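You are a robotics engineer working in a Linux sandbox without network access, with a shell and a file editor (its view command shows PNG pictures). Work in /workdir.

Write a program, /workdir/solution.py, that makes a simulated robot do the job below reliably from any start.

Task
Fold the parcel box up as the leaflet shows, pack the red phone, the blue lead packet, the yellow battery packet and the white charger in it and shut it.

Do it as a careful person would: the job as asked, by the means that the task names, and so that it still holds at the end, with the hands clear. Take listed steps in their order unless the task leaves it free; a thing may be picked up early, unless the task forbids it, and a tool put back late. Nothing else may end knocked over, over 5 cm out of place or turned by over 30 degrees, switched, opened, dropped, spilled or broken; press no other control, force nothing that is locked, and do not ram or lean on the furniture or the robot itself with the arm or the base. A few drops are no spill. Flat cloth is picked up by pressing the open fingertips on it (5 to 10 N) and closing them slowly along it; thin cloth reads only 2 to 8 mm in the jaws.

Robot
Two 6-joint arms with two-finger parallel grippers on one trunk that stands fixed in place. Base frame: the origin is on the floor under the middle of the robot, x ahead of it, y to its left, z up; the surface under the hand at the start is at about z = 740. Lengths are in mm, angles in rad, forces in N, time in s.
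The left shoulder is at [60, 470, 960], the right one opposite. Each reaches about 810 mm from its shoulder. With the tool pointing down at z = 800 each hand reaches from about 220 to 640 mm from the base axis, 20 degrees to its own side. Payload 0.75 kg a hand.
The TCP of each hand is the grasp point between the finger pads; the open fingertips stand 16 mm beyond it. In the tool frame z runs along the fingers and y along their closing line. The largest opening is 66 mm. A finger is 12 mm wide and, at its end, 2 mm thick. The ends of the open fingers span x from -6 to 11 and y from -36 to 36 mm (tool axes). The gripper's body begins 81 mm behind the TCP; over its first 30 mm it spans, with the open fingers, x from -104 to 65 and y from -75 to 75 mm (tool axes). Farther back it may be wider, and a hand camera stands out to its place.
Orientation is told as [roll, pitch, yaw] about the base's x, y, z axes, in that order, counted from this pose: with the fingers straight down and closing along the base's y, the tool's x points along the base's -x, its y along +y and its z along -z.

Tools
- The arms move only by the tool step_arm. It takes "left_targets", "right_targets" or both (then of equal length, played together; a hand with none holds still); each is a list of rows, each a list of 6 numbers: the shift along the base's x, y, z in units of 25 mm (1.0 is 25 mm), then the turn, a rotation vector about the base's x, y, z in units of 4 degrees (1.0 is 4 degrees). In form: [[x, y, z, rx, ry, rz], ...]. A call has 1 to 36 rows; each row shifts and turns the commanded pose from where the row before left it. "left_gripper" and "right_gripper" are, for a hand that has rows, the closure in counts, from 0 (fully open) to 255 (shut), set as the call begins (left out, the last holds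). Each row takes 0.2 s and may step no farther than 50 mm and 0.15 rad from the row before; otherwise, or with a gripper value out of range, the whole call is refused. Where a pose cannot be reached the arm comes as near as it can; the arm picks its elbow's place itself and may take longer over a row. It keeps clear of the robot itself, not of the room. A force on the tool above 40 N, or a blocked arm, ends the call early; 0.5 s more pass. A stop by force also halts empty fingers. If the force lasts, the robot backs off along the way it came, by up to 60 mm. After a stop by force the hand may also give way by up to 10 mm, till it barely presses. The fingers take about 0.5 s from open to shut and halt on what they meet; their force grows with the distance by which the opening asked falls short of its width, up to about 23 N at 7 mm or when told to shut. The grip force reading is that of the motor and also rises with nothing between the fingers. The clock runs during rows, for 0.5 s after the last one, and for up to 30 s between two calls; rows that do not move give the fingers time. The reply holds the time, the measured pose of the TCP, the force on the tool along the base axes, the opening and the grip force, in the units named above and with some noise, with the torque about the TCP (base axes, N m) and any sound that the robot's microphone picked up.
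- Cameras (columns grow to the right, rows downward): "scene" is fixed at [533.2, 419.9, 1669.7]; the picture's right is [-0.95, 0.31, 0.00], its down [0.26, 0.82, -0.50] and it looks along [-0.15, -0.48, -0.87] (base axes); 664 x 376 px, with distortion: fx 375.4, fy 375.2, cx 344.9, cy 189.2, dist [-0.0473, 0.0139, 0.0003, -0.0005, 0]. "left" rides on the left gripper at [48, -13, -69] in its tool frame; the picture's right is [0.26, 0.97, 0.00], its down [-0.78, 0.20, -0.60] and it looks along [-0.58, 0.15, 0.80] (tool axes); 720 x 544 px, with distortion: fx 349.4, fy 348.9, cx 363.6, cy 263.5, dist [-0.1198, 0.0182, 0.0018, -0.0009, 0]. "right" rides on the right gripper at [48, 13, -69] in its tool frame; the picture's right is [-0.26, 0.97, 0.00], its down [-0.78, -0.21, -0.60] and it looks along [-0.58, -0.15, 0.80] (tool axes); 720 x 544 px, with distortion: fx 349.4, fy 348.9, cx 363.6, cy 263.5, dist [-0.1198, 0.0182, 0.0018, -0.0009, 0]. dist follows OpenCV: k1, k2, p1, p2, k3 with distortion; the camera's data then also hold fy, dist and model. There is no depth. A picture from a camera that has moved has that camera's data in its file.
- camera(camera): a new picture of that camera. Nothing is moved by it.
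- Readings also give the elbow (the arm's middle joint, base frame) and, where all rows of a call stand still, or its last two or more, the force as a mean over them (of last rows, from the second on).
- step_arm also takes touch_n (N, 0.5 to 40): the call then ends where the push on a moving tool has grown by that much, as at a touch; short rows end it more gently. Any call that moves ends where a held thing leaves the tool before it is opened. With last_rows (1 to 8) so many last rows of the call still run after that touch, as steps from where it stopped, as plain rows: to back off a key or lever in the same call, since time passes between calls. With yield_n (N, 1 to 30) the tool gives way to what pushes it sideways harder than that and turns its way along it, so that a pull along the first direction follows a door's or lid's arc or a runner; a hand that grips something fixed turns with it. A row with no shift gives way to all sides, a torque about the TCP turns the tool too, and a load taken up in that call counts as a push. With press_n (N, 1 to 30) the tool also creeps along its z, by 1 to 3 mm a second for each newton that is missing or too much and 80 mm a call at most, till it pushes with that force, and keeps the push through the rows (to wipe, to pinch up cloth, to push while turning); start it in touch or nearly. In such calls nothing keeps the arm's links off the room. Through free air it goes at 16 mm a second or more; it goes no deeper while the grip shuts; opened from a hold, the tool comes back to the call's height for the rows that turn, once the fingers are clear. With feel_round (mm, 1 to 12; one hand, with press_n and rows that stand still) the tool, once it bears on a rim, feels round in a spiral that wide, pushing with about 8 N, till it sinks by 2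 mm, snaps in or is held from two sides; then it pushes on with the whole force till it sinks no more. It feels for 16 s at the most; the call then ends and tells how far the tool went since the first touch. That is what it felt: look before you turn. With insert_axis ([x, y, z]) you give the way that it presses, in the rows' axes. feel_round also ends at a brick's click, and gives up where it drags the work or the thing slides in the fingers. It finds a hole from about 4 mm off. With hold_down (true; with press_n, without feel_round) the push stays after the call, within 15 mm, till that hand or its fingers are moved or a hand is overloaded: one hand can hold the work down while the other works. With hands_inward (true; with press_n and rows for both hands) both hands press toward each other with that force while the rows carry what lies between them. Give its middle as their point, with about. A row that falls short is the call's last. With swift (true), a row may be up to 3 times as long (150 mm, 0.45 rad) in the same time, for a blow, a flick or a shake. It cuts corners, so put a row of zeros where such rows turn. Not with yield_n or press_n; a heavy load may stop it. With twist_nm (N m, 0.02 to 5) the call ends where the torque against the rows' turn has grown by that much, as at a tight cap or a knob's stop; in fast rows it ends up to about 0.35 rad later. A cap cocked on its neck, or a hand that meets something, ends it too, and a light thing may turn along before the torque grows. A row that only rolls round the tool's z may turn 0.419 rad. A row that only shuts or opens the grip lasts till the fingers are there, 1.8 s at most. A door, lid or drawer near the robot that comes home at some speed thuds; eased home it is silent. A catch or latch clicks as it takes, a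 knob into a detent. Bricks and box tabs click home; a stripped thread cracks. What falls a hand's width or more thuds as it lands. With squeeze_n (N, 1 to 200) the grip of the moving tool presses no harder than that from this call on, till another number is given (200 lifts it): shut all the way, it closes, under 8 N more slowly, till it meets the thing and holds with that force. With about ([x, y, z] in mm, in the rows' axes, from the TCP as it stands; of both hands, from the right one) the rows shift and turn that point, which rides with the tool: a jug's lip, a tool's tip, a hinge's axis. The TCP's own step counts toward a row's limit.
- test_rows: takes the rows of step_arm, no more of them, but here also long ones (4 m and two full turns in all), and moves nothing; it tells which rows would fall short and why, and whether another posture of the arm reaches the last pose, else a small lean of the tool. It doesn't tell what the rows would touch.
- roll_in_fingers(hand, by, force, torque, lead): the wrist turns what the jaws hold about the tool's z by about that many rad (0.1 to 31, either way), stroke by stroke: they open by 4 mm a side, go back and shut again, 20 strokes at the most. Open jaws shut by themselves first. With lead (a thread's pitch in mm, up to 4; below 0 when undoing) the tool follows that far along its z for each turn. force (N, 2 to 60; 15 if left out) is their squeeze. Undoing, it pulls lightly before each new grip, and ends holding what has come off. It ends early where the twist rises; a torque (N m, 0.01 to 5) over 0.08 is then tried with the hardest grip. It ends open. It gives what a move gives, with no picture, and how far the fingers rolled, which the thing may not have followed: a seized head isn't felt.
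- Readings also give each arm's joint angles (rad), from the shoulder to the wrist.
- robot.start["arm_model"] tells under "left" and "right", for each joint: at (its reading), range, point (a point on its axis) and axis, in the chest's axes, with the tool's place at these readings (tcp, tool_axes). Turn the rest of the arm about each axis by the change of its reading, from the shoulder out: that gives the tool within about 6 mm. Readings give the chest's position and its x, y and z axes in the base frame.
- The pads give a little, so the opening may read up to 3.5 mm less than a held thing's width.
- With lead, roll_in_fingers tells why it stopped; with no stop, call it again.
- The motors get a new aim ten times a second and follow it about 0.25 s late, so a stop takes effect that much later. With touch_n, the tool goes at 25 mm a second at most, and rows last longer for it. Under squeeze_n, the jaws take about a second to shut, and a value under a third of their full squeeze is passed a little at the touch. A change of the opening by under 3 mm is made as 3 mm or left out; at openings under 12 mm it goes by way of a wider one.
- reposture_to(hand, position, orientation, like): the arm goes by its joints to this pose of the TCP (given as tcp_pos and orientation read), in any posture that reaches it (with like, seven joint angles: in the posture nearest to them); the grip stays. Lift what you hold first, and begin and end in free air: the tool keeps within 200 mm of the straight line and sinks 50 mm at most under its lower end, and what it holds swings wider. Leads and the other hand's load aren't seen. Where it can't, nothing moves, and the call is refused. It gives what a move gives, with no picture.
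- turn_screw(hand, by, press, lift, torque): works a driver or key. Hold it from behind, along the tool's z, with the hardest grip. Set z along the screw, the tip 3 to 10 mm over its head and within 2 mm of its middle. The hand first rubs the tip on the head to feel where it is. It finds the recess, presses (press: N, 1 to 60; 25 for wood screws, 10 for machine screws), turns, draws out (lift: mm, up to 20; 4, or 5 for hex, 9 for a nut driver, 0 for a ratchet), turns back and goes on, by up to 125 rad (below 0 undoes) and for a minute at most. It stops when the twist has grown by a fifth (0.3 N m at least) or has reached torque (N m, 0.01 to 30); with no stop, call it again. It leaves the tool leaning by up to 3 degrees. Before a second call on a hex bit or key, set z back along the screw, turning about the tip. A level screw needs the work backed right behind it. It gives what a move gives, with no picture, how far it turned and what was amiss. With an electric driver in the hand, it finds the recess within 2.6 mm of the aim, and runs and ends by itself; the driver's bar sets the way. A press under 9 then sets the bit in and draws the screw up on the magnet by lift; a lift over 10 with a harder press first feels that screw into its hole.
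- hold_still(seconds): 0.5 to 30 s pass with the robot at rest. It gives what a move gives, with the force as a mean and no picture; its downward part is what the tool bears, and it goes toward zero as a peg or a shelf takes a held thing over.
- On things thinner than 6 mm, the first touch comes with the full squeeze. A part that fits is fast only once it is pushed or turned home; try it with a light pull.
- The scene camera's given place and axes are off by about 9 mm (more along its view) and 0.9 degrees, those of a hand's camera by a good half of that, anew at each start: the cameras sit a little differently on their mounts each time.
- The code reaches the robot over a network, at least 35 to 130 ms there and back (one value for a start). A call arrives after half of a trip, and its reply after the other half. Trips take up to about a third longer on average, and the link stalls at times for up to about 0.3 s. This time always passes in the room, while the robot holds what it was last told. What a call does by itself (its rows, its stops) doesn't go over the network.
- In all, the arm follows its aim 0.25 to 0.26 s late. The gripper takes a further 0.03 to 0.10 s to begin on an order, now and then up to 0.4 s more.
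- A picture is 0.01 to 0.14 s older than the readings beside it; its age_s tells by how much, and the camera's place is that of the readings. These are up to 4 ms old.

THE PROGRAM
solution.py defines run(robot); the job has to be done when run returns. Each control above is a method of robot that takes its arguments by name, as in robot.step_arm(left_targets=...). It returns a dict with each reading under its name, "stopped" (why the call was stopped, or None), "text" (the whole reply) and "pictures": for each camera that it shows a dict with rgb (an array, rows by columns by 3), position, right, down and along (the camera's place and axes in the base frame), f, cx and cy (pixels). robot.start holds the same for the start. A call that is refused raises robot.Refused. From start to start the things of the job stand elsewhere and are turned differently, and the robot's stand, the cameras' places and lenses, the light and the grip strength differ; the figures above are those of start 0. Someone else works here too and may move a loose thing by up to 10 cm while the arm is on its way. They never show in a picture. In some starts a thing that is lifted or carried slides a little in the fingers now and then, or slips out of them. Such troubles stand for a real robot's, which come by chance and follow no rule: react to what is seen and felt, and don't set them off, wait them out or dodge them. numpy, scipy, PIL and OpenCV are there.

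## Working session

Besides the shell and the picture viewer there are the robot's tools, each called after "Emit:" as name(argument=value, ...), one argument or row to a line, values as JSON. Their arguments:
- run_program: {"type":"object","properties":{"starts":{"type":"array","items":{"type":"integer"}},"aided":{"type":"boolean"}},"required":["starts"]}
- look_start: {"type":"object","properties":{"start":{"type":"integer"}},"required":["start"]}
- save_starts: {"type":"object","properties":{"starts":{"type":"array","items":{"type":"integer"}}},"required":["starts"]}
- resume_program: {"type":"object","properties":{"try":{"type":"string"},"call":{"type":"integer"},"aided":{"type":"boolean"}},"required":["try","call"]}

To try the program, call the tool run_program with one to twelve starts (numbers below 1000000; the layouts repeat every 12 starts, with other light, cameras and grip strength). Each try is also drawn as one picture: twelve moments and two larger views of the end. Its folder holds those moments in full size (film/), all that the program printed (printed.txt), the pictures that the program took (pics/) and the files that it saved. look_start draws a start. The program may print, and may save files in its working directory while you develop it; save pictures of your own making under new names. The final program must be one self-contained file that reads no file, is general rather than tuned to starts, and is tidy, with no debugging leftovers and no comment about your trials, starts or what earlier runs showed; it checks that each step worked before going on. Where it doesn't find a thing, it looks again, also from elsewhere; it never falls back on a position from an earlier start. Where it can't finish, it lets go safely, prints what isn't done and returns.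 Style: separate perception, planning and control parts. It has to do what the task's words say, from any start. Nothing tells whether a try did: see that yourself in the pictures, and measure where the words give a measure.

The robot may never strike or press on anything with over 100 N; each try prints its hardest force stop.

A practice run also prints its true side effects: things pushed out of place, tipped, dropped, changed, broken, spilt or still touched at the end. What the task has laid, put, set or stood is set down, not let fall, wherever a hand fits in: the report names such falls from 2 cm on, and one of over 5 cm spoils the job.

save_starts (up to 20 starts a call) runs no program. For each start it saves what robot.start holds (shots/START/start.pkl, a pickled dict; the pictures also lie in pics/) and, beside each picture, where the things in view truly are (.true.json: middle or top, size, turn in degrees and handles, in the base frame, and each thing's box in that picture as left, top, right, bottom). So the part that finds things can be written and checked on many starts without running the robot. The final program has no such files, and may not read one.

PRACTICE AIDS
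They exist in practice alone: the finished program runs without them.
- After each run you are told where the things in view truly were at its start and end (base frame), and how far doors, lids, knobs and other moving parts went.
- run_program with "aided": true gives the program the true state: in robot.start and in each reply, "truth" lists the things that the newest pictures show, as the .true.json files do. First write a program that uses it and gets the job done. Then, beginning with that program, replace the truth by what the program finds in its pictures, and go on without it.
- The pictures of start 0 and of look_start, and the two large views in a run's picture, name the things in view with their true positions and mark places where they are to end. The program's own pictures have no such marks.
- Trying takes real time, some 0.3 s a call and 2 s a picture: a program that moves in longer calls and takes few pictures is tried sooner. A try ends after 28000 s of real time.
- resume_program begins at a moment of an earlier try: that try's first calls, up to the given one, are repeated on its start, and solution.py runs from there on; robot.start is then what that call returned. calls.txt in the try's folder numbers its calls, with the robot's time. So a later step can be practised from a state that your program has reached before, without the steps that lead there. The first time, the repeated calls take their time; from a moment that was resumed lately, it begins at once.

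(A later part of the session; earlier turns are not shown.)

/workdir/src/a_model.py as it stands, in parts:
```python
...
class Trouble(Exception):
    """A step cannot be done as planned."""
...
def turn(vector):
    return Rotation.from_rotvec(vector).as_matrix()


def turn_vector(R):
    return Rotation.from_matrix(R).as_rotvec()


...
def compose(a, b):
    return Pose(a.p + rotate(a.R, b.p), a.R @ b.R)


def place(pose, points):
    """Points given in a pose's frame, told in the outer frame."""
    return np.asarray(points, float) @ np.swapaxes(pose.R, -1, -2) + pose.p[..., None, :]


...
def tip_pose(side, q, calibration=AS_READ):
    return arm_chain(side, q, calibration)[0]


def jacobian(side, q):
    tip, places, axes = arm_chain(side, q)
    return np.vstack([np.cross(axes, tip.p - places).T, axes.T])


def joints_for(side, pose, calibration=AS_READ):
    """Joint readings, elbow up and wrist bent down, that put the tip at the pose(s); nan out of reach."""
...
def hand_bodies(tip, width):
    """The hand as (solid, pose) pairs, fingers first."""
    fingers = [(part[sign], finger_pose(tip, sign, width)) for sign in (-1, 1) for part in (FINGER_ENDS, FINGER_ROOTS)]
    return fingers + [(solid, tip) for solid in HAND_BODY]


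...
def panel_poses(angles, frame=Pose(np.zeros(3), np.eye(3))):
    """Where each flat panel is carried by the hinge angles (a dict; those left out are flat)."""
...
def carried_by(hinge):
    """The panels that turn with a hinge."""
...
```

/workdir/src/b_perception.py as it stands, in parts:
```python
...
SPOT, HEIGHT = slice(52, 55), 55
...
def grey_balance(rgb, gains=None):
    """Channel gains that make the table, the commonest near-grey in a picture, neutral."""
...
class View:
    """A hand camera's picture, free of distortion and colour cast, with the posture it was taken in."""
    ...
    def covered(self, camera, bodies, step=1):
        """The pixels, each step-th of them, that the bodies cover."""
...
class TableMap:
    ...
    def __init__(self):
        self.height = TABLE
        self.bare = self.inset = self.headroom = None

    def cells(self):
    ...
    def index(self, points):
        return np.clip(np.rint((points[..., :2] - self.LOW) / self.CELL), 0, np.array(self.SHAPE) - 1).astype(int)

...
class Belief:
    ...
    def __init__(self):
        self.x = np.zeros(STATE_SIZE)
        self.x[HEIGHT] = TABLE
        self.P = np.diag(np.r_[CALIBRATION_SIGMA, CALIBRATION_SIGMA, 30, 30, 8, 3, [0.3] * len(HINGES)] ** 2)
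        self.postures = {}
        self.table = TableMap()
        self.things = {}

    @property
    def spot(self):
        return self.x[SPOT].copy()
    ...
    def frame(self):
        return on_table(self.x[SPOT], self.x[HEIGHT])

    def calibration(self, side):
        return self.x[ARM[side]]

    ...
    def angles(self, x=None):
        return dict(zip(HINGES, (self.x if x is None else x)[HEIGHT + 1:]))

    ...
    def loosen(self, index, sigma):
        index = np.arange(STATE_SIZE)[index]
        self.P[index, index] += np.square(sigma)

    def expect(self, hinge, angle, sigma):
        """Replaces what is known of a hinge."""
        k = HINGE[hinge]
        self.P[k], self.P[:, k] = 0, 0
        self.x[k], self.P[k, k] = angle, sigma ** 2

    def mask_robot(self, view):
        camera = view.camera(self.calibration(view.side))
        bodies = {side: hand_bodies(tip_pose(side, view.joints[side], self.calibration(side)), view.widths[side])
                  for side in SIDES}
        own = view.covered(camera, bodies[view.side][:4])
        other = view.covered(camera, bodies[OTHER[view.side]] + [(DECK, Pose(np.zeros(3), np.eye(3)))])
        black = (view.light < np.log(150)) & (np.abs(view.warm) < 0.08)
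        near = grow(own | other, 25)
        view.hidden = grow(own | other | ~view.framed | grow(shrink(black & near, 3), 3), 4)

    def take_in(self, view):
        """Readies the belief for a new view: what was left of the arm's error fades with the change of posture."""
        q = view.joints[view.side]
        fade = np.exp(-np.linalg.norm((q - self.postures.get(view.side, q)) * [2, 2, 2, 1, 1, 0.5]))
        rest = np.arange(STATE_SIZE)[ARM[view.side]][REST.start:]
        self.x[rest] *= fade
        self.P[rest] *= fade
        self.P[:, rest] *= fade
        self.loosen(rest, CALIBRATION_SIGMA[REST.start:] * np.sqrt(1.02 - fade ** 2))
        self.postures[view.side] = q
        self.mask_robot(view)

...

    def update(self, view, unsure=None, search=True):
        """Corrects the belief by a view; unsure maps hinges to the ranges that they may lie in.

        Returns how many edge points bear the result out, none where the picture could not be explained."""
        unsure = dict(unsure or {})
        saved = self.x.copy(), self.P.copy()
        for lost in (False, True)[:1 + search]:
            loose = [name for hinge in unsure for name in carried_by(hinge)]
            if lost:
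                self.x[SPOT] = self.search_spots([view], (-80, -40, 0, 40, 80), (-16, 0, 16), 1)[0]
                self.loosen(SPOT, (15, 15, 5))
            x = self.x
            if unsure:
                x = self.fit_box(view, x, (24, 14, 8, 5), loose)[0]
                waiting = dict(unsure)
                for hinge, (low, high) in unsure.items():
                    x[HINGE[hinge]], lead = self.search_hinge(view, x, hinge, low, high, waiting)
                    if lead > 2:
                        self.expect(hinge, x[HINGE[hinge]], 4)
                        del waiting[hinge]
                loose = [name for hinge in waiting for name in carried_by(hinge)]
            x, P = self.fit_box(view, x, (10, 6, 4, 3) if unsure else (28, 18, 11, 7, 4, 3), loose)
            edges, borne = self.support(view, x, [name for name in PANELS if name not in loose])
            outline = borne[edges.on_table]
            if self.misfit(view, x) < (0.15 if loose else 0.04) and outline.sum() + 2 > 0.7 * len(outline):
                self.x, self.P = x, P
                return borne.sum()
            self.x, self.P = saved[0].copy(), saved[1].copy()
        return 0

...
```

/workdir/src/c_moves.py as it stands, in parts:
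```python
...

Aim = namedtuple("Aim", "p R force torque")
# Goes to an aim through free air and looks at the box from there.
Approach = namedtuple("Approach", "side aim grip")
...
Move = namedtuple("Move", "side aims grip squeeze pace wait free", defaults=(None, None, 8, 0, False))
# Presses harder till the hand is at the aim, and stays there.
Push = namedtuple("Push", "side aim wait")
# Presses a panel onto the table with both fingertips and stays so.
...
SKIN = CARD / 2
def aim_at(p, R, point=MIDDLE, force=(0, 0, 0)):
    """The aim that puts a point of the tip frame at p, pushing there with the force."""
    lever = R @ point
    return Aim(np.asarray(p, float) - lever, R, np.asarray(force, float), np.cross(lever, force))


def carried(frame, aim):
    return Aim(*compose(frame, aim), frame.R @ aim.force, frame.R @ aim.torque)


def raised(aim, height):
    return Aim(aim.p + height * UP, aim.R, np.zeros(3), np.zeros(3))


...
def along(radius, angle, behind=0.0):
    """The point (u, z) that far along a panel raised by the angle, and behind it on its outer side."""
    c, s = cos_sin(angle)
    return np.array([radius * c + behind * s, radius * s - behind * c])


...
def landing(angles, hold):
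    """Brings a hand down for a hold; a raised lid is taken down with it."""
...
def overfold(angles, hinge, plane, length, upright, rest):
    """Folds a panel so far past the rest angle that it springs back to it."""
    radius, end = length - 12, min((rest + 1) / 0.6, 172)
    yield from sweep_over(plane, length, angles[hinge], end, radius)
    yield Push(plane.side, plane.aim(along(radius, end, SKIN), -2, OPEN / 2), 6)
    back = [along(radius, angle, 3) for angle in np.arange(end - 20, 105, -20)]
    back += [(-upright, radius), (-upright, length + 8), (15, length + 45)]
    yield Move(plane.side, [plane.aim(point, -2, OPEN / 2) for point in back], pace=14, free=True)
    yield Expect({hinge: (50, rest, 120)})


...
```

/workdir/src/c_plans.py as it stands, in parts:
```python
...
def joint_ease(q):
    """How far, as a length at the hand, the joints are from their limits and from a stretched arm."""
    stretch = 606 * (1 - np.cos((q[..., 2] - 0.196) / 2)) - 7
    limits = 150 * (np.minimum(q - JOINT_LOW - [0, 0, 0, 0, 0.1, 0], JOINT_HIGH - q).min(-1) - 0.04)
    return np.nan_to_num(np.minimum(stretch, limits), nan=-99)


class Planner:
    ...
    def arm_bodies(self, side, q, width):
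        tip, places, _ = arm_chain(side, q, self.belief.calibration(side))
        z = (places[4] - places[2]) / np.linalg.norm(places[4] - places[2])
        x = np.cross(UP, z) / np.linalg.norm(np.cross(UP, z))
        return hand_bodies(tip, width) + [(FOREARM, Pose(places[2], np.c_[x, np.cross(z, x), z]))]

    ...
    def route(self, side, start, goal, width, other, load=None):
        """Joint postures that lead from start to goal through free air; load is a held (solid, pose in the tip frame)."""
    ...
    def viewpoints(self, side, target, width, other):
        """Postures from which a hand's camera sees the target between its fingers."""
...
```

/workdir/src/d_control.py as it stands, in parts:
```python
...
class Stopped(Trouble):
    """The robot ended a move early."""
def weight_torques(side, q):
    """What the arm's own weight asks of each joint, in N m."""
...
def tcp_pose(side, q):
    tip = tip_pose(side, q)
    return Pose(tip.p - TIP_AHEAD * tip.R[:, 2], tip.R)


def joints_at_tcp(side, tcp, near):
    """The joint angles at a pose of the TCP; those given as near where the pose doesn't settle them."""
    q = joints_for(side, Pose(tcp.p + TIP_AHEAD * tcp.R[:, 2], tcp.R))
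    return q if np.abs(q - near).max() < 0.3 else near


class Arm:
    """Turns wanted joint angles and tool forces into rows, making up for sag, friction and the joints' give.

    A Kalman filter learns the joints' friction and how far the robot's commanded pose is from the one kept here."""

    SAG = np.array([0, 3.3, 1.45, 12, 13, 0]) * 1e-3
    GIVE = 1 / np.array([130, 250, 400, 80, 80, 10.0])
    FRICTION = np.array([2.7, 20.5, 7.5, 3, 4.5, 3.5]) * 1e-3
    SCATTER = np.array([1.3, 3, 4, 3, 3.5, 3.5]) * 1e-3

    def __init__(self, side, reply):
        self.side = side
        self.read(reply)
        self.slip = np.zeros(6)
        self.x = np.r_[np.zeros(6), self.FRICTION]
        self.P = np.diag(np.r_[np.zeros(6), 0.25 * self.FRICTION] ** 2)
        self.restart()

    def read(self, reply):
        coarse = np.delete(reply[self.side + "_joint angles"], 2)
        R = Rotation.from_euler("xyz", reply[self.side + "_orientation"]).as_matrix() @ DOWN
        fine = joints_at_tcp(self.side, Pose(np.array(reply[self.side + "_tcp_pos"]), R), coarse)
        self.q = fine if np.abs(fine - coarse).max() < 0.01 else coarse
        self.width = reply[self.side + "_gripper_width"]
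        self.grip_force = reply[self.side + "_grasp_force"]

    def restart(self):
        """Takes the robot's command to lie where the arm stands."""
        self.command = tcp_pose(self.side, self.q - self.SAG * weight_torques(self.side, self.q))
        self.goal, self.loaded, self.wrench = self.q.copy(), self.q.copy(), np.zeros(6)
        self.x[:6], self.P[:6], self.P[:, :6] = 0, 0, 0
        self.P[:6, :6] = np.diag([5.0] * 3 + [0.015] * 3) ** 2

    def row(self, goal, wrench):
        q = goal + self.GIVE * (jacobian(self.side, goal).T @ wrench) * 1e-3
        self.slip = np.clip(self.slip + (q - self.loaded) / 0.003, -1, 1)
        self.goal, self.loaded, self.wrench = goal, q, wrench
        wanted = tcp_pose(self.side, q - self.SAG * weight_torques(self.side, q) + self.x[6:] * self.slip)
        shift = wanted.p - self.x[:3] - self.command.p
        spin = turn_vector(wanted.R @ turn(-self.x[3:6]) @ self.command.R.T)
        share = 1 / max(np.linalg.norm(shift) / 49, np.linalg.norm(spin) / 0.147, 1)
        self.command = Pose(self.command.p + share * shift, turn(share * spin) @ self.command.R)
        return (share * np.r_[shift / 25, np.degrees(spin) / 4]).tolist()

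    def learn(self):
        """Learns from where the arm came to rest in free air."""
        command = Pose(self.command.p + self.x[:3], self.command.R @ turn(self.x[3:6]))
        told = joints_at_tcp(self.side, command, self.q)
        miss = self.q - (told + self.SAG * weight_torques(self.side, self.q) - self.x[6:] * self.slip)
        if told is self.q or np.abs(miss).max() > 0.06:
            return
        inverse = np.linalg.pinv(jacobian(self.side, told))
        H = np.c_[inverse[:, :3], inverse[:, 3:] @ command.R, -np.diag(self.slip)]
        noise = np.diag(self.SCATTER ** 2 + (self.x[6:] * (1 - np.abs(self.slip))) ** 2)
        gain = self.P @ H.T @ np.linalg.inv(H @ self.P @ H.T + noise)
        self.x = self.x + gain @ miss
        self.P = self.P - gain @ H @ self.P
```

```bash
cd /workdir; python - <<'E'
import re
p='src/c_moves.py'; s=open(p).read()
s=s.replace('''Aim = namedtuple("Aim", "p R force torque")
''','''# A pose of the tip, and a force to push with at a point of the tip frame.
Aim = namedtuple("Aim", "p R force point")
''')
s=s.replace('''# Presses harder till the hand is at the aim, and stays there.
''','''# Presses harder, along the aim's force at first, till the hand is at the aim, and stays there.
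''')
s=s.replace('''    lever = R @ point
    return Aim(np.asarray(p, float) - lever, R, np.asarray(force, float), np.cross(lever, force))
''','''    return Aim(np.asarray(p, float) - R @ point, R, np.asarray(force, float), np.asarray(point, float))
''')
s=s.replace("frame.R @ aim.force, frame.R @ aim.torque)","frame.R @ aim.force, aim.point)")
s=s.replace("aim.R, np.zeros(3), np.zeros(3))","aim.R, np.zeros(3), aim.point)")
s=s.replace("yield Push(plane.side, plane.aim(along(radius, end, SKIN), -2, OPEN / 2), 6)","yield Push(plane.side, plane.aim(along(radius, end, SKIN), -2, OPEN / 2, along(1, end + 90)), 6)")
open(p,'w').write(s)

p='src/d_control.py'; s=open(p).read()
s=s[:s.index('class Arm:')]+'''class Arm:
    """Turns wanted joint angles and tool forces into rows, making up for sag, friction and the joints' give.

    A Kalman filter learns how far the robot's commanded pose is from the one kept here (shift and turn), each
    joint's friction, and a small shift that holds only near the present posture."""

    SAG = np.array([0, 3.3, 1.45, 12, 13, 0]) * 1e-3
    GIVE = 1 / np.array([130, 250, 400, 80, 80, 10.0])
    FRICTION = np.array([2.7, 18, 6.5, 2.3, 3.5, 3.4]) * 1e-3
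    SCATTER = np.array([1, 2, 2, 1.5, 2, 2]) * 1e-3
    SHIFT, TURN, RUB, LOCAL = slice(0, 3), slice(3, 6), slice(6, 12), slice(12, 15)

    def __init__(self, side, reply):
        self.side = side
        self.read(reply)
        self.slip, self.learnt_at = np.zeros(6), self.q
        self.x = np.r_[np.zeros(6), self.FRICTION, np.zeros(3)]
        self.P = np.diag(np.r_[np.zeros(6), 0.25 * self.FRICTION, np.ones(3)] ** 2)
        self.restart()

    def read(self, reply):
        coarse = np.delete(reply[self.side + "_joint angles"], 2)
        R = Rotation.from_euler("xyz", reply[self.side + "_orientation"]).as_matrix() @ DOWN
        fine = joints_at_tcp(self.side, Pose(np.array(reply[self.side + "_tcp_pos"]), R), coarse)
        self.q = fine if np.abs(fine - coarse).max() < 0.01 else coarse
        self.width = reply[self.side + "_gripper_width"]

    def restart(self):
        """Takes the robot's command to lie where the arm stands."""
        self.command = tcp_pose(self.side, self.q - self.SAG * weight_torques(self.side, self.q))
        self.goal, self.loaded, self.wrench = self.q.copy(), self.q.copy(), np.zeros(6)
        self.x[:6], self.P[:6], self.P[:, :6] = 0, 0, 0
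        self.P[:6, :6] = np.diag([5.0] * 3 + [0.015] * 3) ** 2

    def fade(self, q):
        return np.exp(-2 * np.linalg.norm((q - self.learnt_at)[:3]))

    def rubbing(self, weights):
        """The share of each joint's friction that is at work; the shoulder's grows with its load."""
        return self.slip * [1, 0.45 + abs(weights[1]) / 11.8, 1, 1, 1, 1]

    def row(self, goal, wrench):
        q = goal + self.GIVE * (jacobian(self.side, goal).T @ wrench) * 1e-3
        self.slip = np.clip(self.slip + (q - self.loaded) / 0.003, -1, 1)
        self.goal, self.loaded, self.wrench = goal, q, wrench
        weights = weight_torques(self.side, q)
        wanted = tcp_pose(self.side, q - self.SAG * weights + self.x[self.RUB] * self.rubbing(weights))
        shift = wanted.p - self.x[self.SHIFT] - self.fade(q) * self.x[self.LOCAL] - self.command.p
        spin = turn_vector(wanted.R @ turn(-self.x[self.TURN]) @ self.command.R.T)
        share = 1 / max(np.linalg.norm(shift) / 49, np.linalg.norm(spin) / 0.147, 1)
        self.command = Pose(self.command.p + share * shift, turn(share * spin) @ self.command.R)
        return (share * np.r_[shift / 25, np.degrees(spin) / 4]).tolist()

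    def learn(self):
        """Learns from where the arm came to rest in free air."""
        fade, self.learnt_at = self.fade(self.q), self.q
        keep = np.r_[np.ones(12), [fade] * 3]
        self.x, self.P = keep * self.x, np.outer(keep, keep) * self.P + np.diag(1 - keep ** 2)
        command = Pose(self.command.p + self.x[self.SHIFT] + self.x[self.LOCAL], self.command.R @ turn(self.x[self.TURN]))
        told, weights = joints_at_tcp(self.side, command, self.q), weight_torques(self.side, self.q)
        miss = self.q - (told + self.SAG * weights - self.x[self.RUB] * self.rubbing(weights))
        if told is self.q or np.abs(miss).max() > 0.06:
            return
        inverse = np.linalg.pinv(jacobian(self.side, told))
        H = np.c_[inverse[:, :3], inverse[:, 3:] @ command.R, -np.diag(self.rubbing(weights)), inverse[:, :3]]
        noise = np.diag(self.SCATTER ** 2 + (self.x[self.RUB] * (1 - np.abs(self.slip))) ** 2)
        noise += inverse @ np.diag([0.3] * 3 + [0.005] * 3) ** 2 @ inverse.T
        gain = self.P @ H.T @ np.linalg.inv(H @ self.P @ H.T + noise)
        self.x = self.x + gain @ miss
        self.P = self.P - gain @ H @ self.P


class Rig:
    """Plays paths on the robot's arms and takes its pictures."""

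    def __init__(self, robot):
        self.robot, self.gains, self.clicks = robot, {}, 0
        self.arms = {side: Arm(side, robot.start) for side in SIDES}

    def view(self, side, reply=None):
        picture = (reply or self.robot.camera(camera=side))["pictures"][side]
        self.gains[side] = grey_balance(picture["rgb"], self.gains.get(side))
        return View(side, picture, {side: arm.q for side, arm in self.arms.items()},
                    {side: arm.width for side, arm in self.arms.items()}, self.gains[side])

    def play(self, side, path, grip=None, squeeze=None, free=False, carrying=False):
        """Follows a list of (joint angles, wrench). Card that slides out of the fingers doesn't end it."""
        orders = {} if grip is None else {side + "_gripper": int(np.clip(255 * (1 - grip / OPEN), 0, 255))}
        if orders or squeeze:
            orders["squeeze_n"] = squeeze or 200
        other = self.arms[OTHER[side]]
        paths, kept = {side: path}, (other.goal, other.wrench)
        done = losses = 0
        while done < len(path):
            rows = {name + "_targets": [self.arms[name].row(*point) for point in points[done:done + 36]]
                    for name, points in paths.items()}
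            reply = self.robot.step_arm(**rows, **orders)
            self.clicks += reply["text"].count("click")
            for arm in self.arms.values():
                arm.read(reply)
            stopped = reply["stopped"]
            if not stopped:
                done += 36
                continue
            if "measured one" in stopped:
                for arm in self.arms.values():
                    arm.restart()
            row = re.search(r"row (\\d+)", stopped)
            if carrying or "left the tool" not in stopped or not row or losses > 2:
                raise Stopped(f"the {side} arm was stopped ({stopped})")
            done, losses = done + int(row.group(1)) - 1, losses + 1
            paths[other.side] = [kept] * len(path)
        if free:
            self.arms[side].learn()


class Hands:
    """Carries out the actions of scripts, and keeps the belief up to date by looking."""

    def __init__(self, rig, belief, planner):
        self.rig, self.belief, self.planner = rig, belief, planner
        self.angles = belief.angles()
        self.touching = dict.fromkeys(SIDES, False)
        self.holds = dict.fromkeys(SIDES)
        self.loads = dict.fromkeys(SIDES)

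    def tip(self, side):
        return tip_pose(side, self.rig.arms[side].q, self.belief.calibration(side))

    def aimed(self, side):
        return tip_pose(side, self.rig.arms[side].goal, self.belief.calibration(side))

    def joints(self, side, pose):
        q = joints_for(side, pose, self.belief.calibration(side))
        if joint_ease(q) < -6.5:
            raise Trouble(f"the {side} hand can't reach the work")
        return q

    def bodies(self, side):
        arm = self.rig.arms[side]
        return self.planner.arm_bodies(side, arm.q, arm.width)

    def follow(self, side, aims, grip=None, squeeze=None, pace=8, wait=0, free=False):
        """Moves on straight lines through aims that are told in the base frame."""
        arm, path = self.rig.arms[side], []
        start, wrench = self.aimed(side), arm.wrench
        for aim in aims:
            shift, spin = aim.p - start.p, turn_vector(aim.R @ start.R.T)
            more = np.r_[aim.force, np.cross(aim.R @ aim.point, aim.force)] - wrench
            count = int(max(np.linalg.norm(shift) / pace, np.linalg.norm(spin) / 0.075, np.linalg.norm(more[:3]) / 5.01)) + 1
            for share in np.arange(1, count + 1) / count:
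                q = self.joints(side, Pose(start.p + share * shift, turn(share * spin) @ start.R))
                if np.abs(q - (path[-1][0] if path else arm.goal)).max() > 1:
                    raise Trouble(f"the {side} wrist can't follow the work")
                path.append((q, wrench + share * more))
            start, wrench = aim, wrench + more
        if not free and not self.touching[side]:
            self.belief.jostle()
        self.touching[side], self.holds[side] = True, None
        self.rig.play(side, path + path[-1:] * round(wait / 0.2), grip, squeeze, free, bool(self.loads[side]))
        self.touching[side] = not free

    def push(self, side, aim, wait):
        force, held = aim.force, 0.0
        for _ in range(14):
            lag = place(aim, [aim.point])[0] - place(self.tip(side), [aim.point])[0]
            if abs(lag @ aim.force) > 1.5:
                force = force + 0.6 * lag
                force *= min(1, 22 / np.linalg.norm(force))
            else:
                held += 1.5
            if held >= wait:
                break
            self.follow(side, [aim._replace(force=force)], wait=0.8)
        self.follow(side, [raised(aim, 0)])

    def withdraw(self, side, grip=None):
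        """Backs a hand out of touch along its fingers, or upward where the arm can't do that."""
        if not self.touching[side]:
            return
        tip = self.aimed(side)
        here = Aim(*tip, np.zeros(3), np.zeros(3))
        back, home = -tip.R[:, 2], SHOULDER[side] - tip.p
        for way in (90 * back, 50 * back + 50 * UP, 90 * UP + 0.08 * home, 50 * back, 50 * UP + 0.1 * home, 0.15 * home):
            if joint_ease(joints_for(side, Pose(tip.p + way, tip.R), self.belief.calibration(side))) > -4:
                return self.follow(side, [here, here, here._replace(p=tip.p + way)], grip, pace=12, free=True)
        raise Trouble(f"the {side} hand can't back away")

    def travel(self, side, q, grip=None):
        """Goes to a posture through free air; the other hand makes way unless it is at work."""
        self.withdraw(side)
        arm, other = self.rig.arms[side], OTHER[side]
        width = max(arm.width, grip or 0)
        idle = not self.touching[other] and not self.parked(other) and q is not PARK
        if idle and gap(self.planner.arm_bodies(side, q, width), self.bodies(other)) < 45:
            self.park(other)
        try:
            postures = self.planner.route(side, arm.goal, q, width, self.bodies(other), self.loads[side])
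        except Trouble:
            if not idle:
                raise
            self.park(other)
            postures = self.planner.route(side, arm.goal, q, width, self.bodies(other), self.loads[side])
        self.rig.play(side, [(q, np.zeros(6)) for q in postures], grip, None, True, bool(self.loads[side]))

    def parked(self, side):
        return np.abs(self.rig.arms[side].goal - PARK).max() < 0.1

    def park(self, side):
        if not self.parked(side):
            self.travel(side, PARK)

    def observe(self, side):
        """Takes a picture and corrects the belief by it; returns the view, and whether it showed the box."""
        view = self.rig.view(side)
        self.belief.take_in(view, self.loads[side])
        borne = self.belief.update(view)
        self.angles.update(self.belief.angles())
        return view, borne > 8

    def tour(self, side, target, count):
        """Takes a hand to one after another of the postures from which it sees the target."""
        arm = self.rig.arms[side]
        obstacle = self.bodies(OTHER[side]) if self.touching[OTHER[side]] else self.planner.arm_bodies(OTHER[side], PARK, OPEN)
        postures = list(self.planner.viewpoints(side, target, arm.width, obstacle))
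        for _ in range(count):
            postures = [q for q in postures if np.linalg.norm(q - arm.goal) > 0.7]
            if not postures:
                return
            self.travel(side, min(postures, key=lambda q: np.linalg.norm(q - arm.goal)))
            yield

    def look(self, side, hinges=()):
        def unknown():
            return [name for name in hinges if name in self.belief.unsure]

        if hinges and not unknown():
            return
        seen = not self.parked(side) and self.observe(side)[1]
        for _ in range(2):
            if seen and not unknown():
                return
            name = (unknown() or ["base"])[0]
            target = place(panel_poses(self.angles, self.belief.frame)[name], PANELS[name].solid.corners).mean(0)
            for _ in self.tour(side, target, 3):
                seen = self.observe(side)[1] or seen
                if seen and name not in self.belief.unsure:
                    break
        if not seen or unknown():
            raise Trouble(f"the {(unknown() or ['box'])[0]} can't be made out")

    def approach(self, side, aim, grip):
        for _ in range(4):
            goal = carried(self.belief.frame, aim)
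            self.travel(side, self.joints(side, goal), grip)
            if self.observe(side)[1]:
                if np.linalg.norm(carried(self.belief.frame, aim).p - goal.p) < 15:
                    return
            else:
                for _ in self.tour(side, self.belief.frame.p, 3):
                    if self.observe(side)[1]:
                        break
                else:
                    raise Trouble("the box can't be made out")
                if np.linalg.norm(carried(self.belief.frame, aim).p - goal.p) < 6:
                    return self.travel(side, self.joints(side, carried(self.belief.frame, aim)))
        raise Trouble("the box doesn't stay in its place")

    def hold(self, hold):
        if self.holds[hold.side] == hold and self.rig.arms[hold.side].wrench.any():
            return
        self.withdraw(OTHER[hold.side])
        self.perform(landing(self.angles, hold))
        self.holds[hold.side] = hold

    def perform(self, script, frame=None):
        """Runs a script that is told in the box frame, or in the given one."""
        for action in script:
            here = frame or self.belief.frame
            if isinstance(action, Move):
                self.follow(action.side, [carried(here, aim) for aim in action.aims], *action[2:])
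            elif isinstance(action, Push):
                self.push(action.side, carried(here, action.aim), action.wait)
            elif isinstance(action, Approach):
                self.approach(*action)
            elif isinstance(action, Hold):
                self.hold(action)
            elif isinstance(action, Leave):
                self.park(action.side)
            elif isinstance(action, Look):
                self.look(*action)
            else:
                self.belief.suppose(action.ranges)
                self.angles.update(self.belief.angles())
'''
open(p,'w').write(s)

p='src/b_perception.py'; s=open(p).read()
s=s.replace('''        self.things = {}

''','''        self.things = {}
        self.unsure = {}

''',1)
s=s.replace('''    def mask_robot(self, view):
        camera = view.camera(self.calibration(view.side))
        bodies = {side: hand_bodies(tip_pose(side, view.joints[side], self.calibration(side)), view.widths[side])
                  for side in SIDES}
        own = view.covered(camera, bodies[view.side][:4])
''','''    def suppose(self, ranges):
        """Takes note of the (lowest, likeliest, highest) angles that hinges may have after work on them."""
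        for hinge, (low, likely, high) in ranges.items():
            self.expect(hinge, likely, max((high - low) / 4, 2))
            self.unsure.pop(hinge, None)
            if high > low:
                self.unsure[hinge] = low, high

    def jostle(self):
        """Allows for what a touch of the box may do to it."""
        self.loosen(SPOT, (2.5, 2.5, 0.8))
        self.loosen(slice(HEIGHT + 1, None), np.where(np.abs(self.x[HEIGHT + 1:]) > 5, 1.5, 0.3))

    def mask_robot(self, view, load=None):
        camera = view.camera(self.calibration(view.side))
        bodies = {side: hand_bodies(tip_pose(side, view.joints[side], self.calibration(side)), view.widths[side])
                  for side in SIDES}
        held = [(load[0], compose(bodies[view.side][-1][1], load[1]))] if load else []
        own = view.covered(camera, bodies[view.side][:4] + held)
''')
s=s.replace("    def take_in(self, view):","    def take_in(self, view, load=None):")
s=s.replace("""        self.postures[view.side] = q
        self.mask_robot(view)""","""        self.postures[view.side] = q
        self.mask_robot(view, load)""")
s=s.replace('''    def update(self, view, unsure=None, search=True):
        """Corrects the belief by a view; unsure maps hinges to the ranges that they may lie in.

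        Returns how many edge points bear the result out, none where the picture could not be explained."""
        unsure = dict(unsure or {})
        saved = self.x.copy(), self.P.copy()
        for lost in (False, True)[:1 + search]:
            loose = [name for hinge in unsure for name in carried_by(hinge)]
''','''    def update(self, view):
        """Corrects the belief by a view; returns how many edge points bear the result out, none if it fits badly."""
        unsure = {hinge: self.unsure[hinge] for hinge in HINGES if hinge in self.unsure}
        saved = self.x.copy(), self.P.copy()
        for lost in (False, True):
            waiting = dict(unsure)
            loose = [name for hinge in unsure for name in carried_by(hinge)]
''')
s=s.replace('''                waiting = dict(unsure)
                for hinge, (low''','''                for hinge, (low''')
s=s.replace("                self.x, self.P = x, P\n                return borne.sum()","                self.x, self.P, self.unsure = x, P, waiting\n                return borne.sum()")
s=s.replace("        self.bare = self.inset = self.headroom = None\n","        self.bare = self.inset = None\n        self.headroom = np.full(self.SHAPE, 100.0)\n")
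open(p,'w').write(s)
E
grep -h "stopped\|left the tool\|measured one" runs/0[234]*/printed.txt | sed 's/^ *#[0-9]* //' | cut -c1-260 | sort | uniq -c | sort -rn | head -12; grep -h "click" runs/033*/printed.txt | head -3
```

```text
      2 stopped in row 3 (left hand): the held thing left the tool; the commanded pose is now the measured one []
      1 stopped in row 7 (right hand): the force on the tool passed its limit at 46 N (the readings are from after the stop); the commanded pose is now the measured one []
      1 stopped in row 7 (left hand): the force on the tool passed its limit at 40 N (the readings are from after the stop); the commanded pose is now the measured one []
      1 stopped in row 4 (left hand): the force on the tool passed its limit at 40 N (the readings are from after the stop); the commanded pose is now the measured one []
      1 stopped in row 3 (left hand): the force on the tool passed its limit at 40 N (the readings are from after the stop) (hand on the other arm); the commanded pose is now the measured one []
      1 stopped in row 2 (left hand): the force on the tool passed its limit at 40 N (the readings are from after the stop); the commanded pose is now the measured one []
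      1 stopped in row 10 (left hand): the force on the tool passed its limit at 40 N (the readings are from after the stop); the commanded pose is now the measured one []
  #191 None ['heard: click, click']
```

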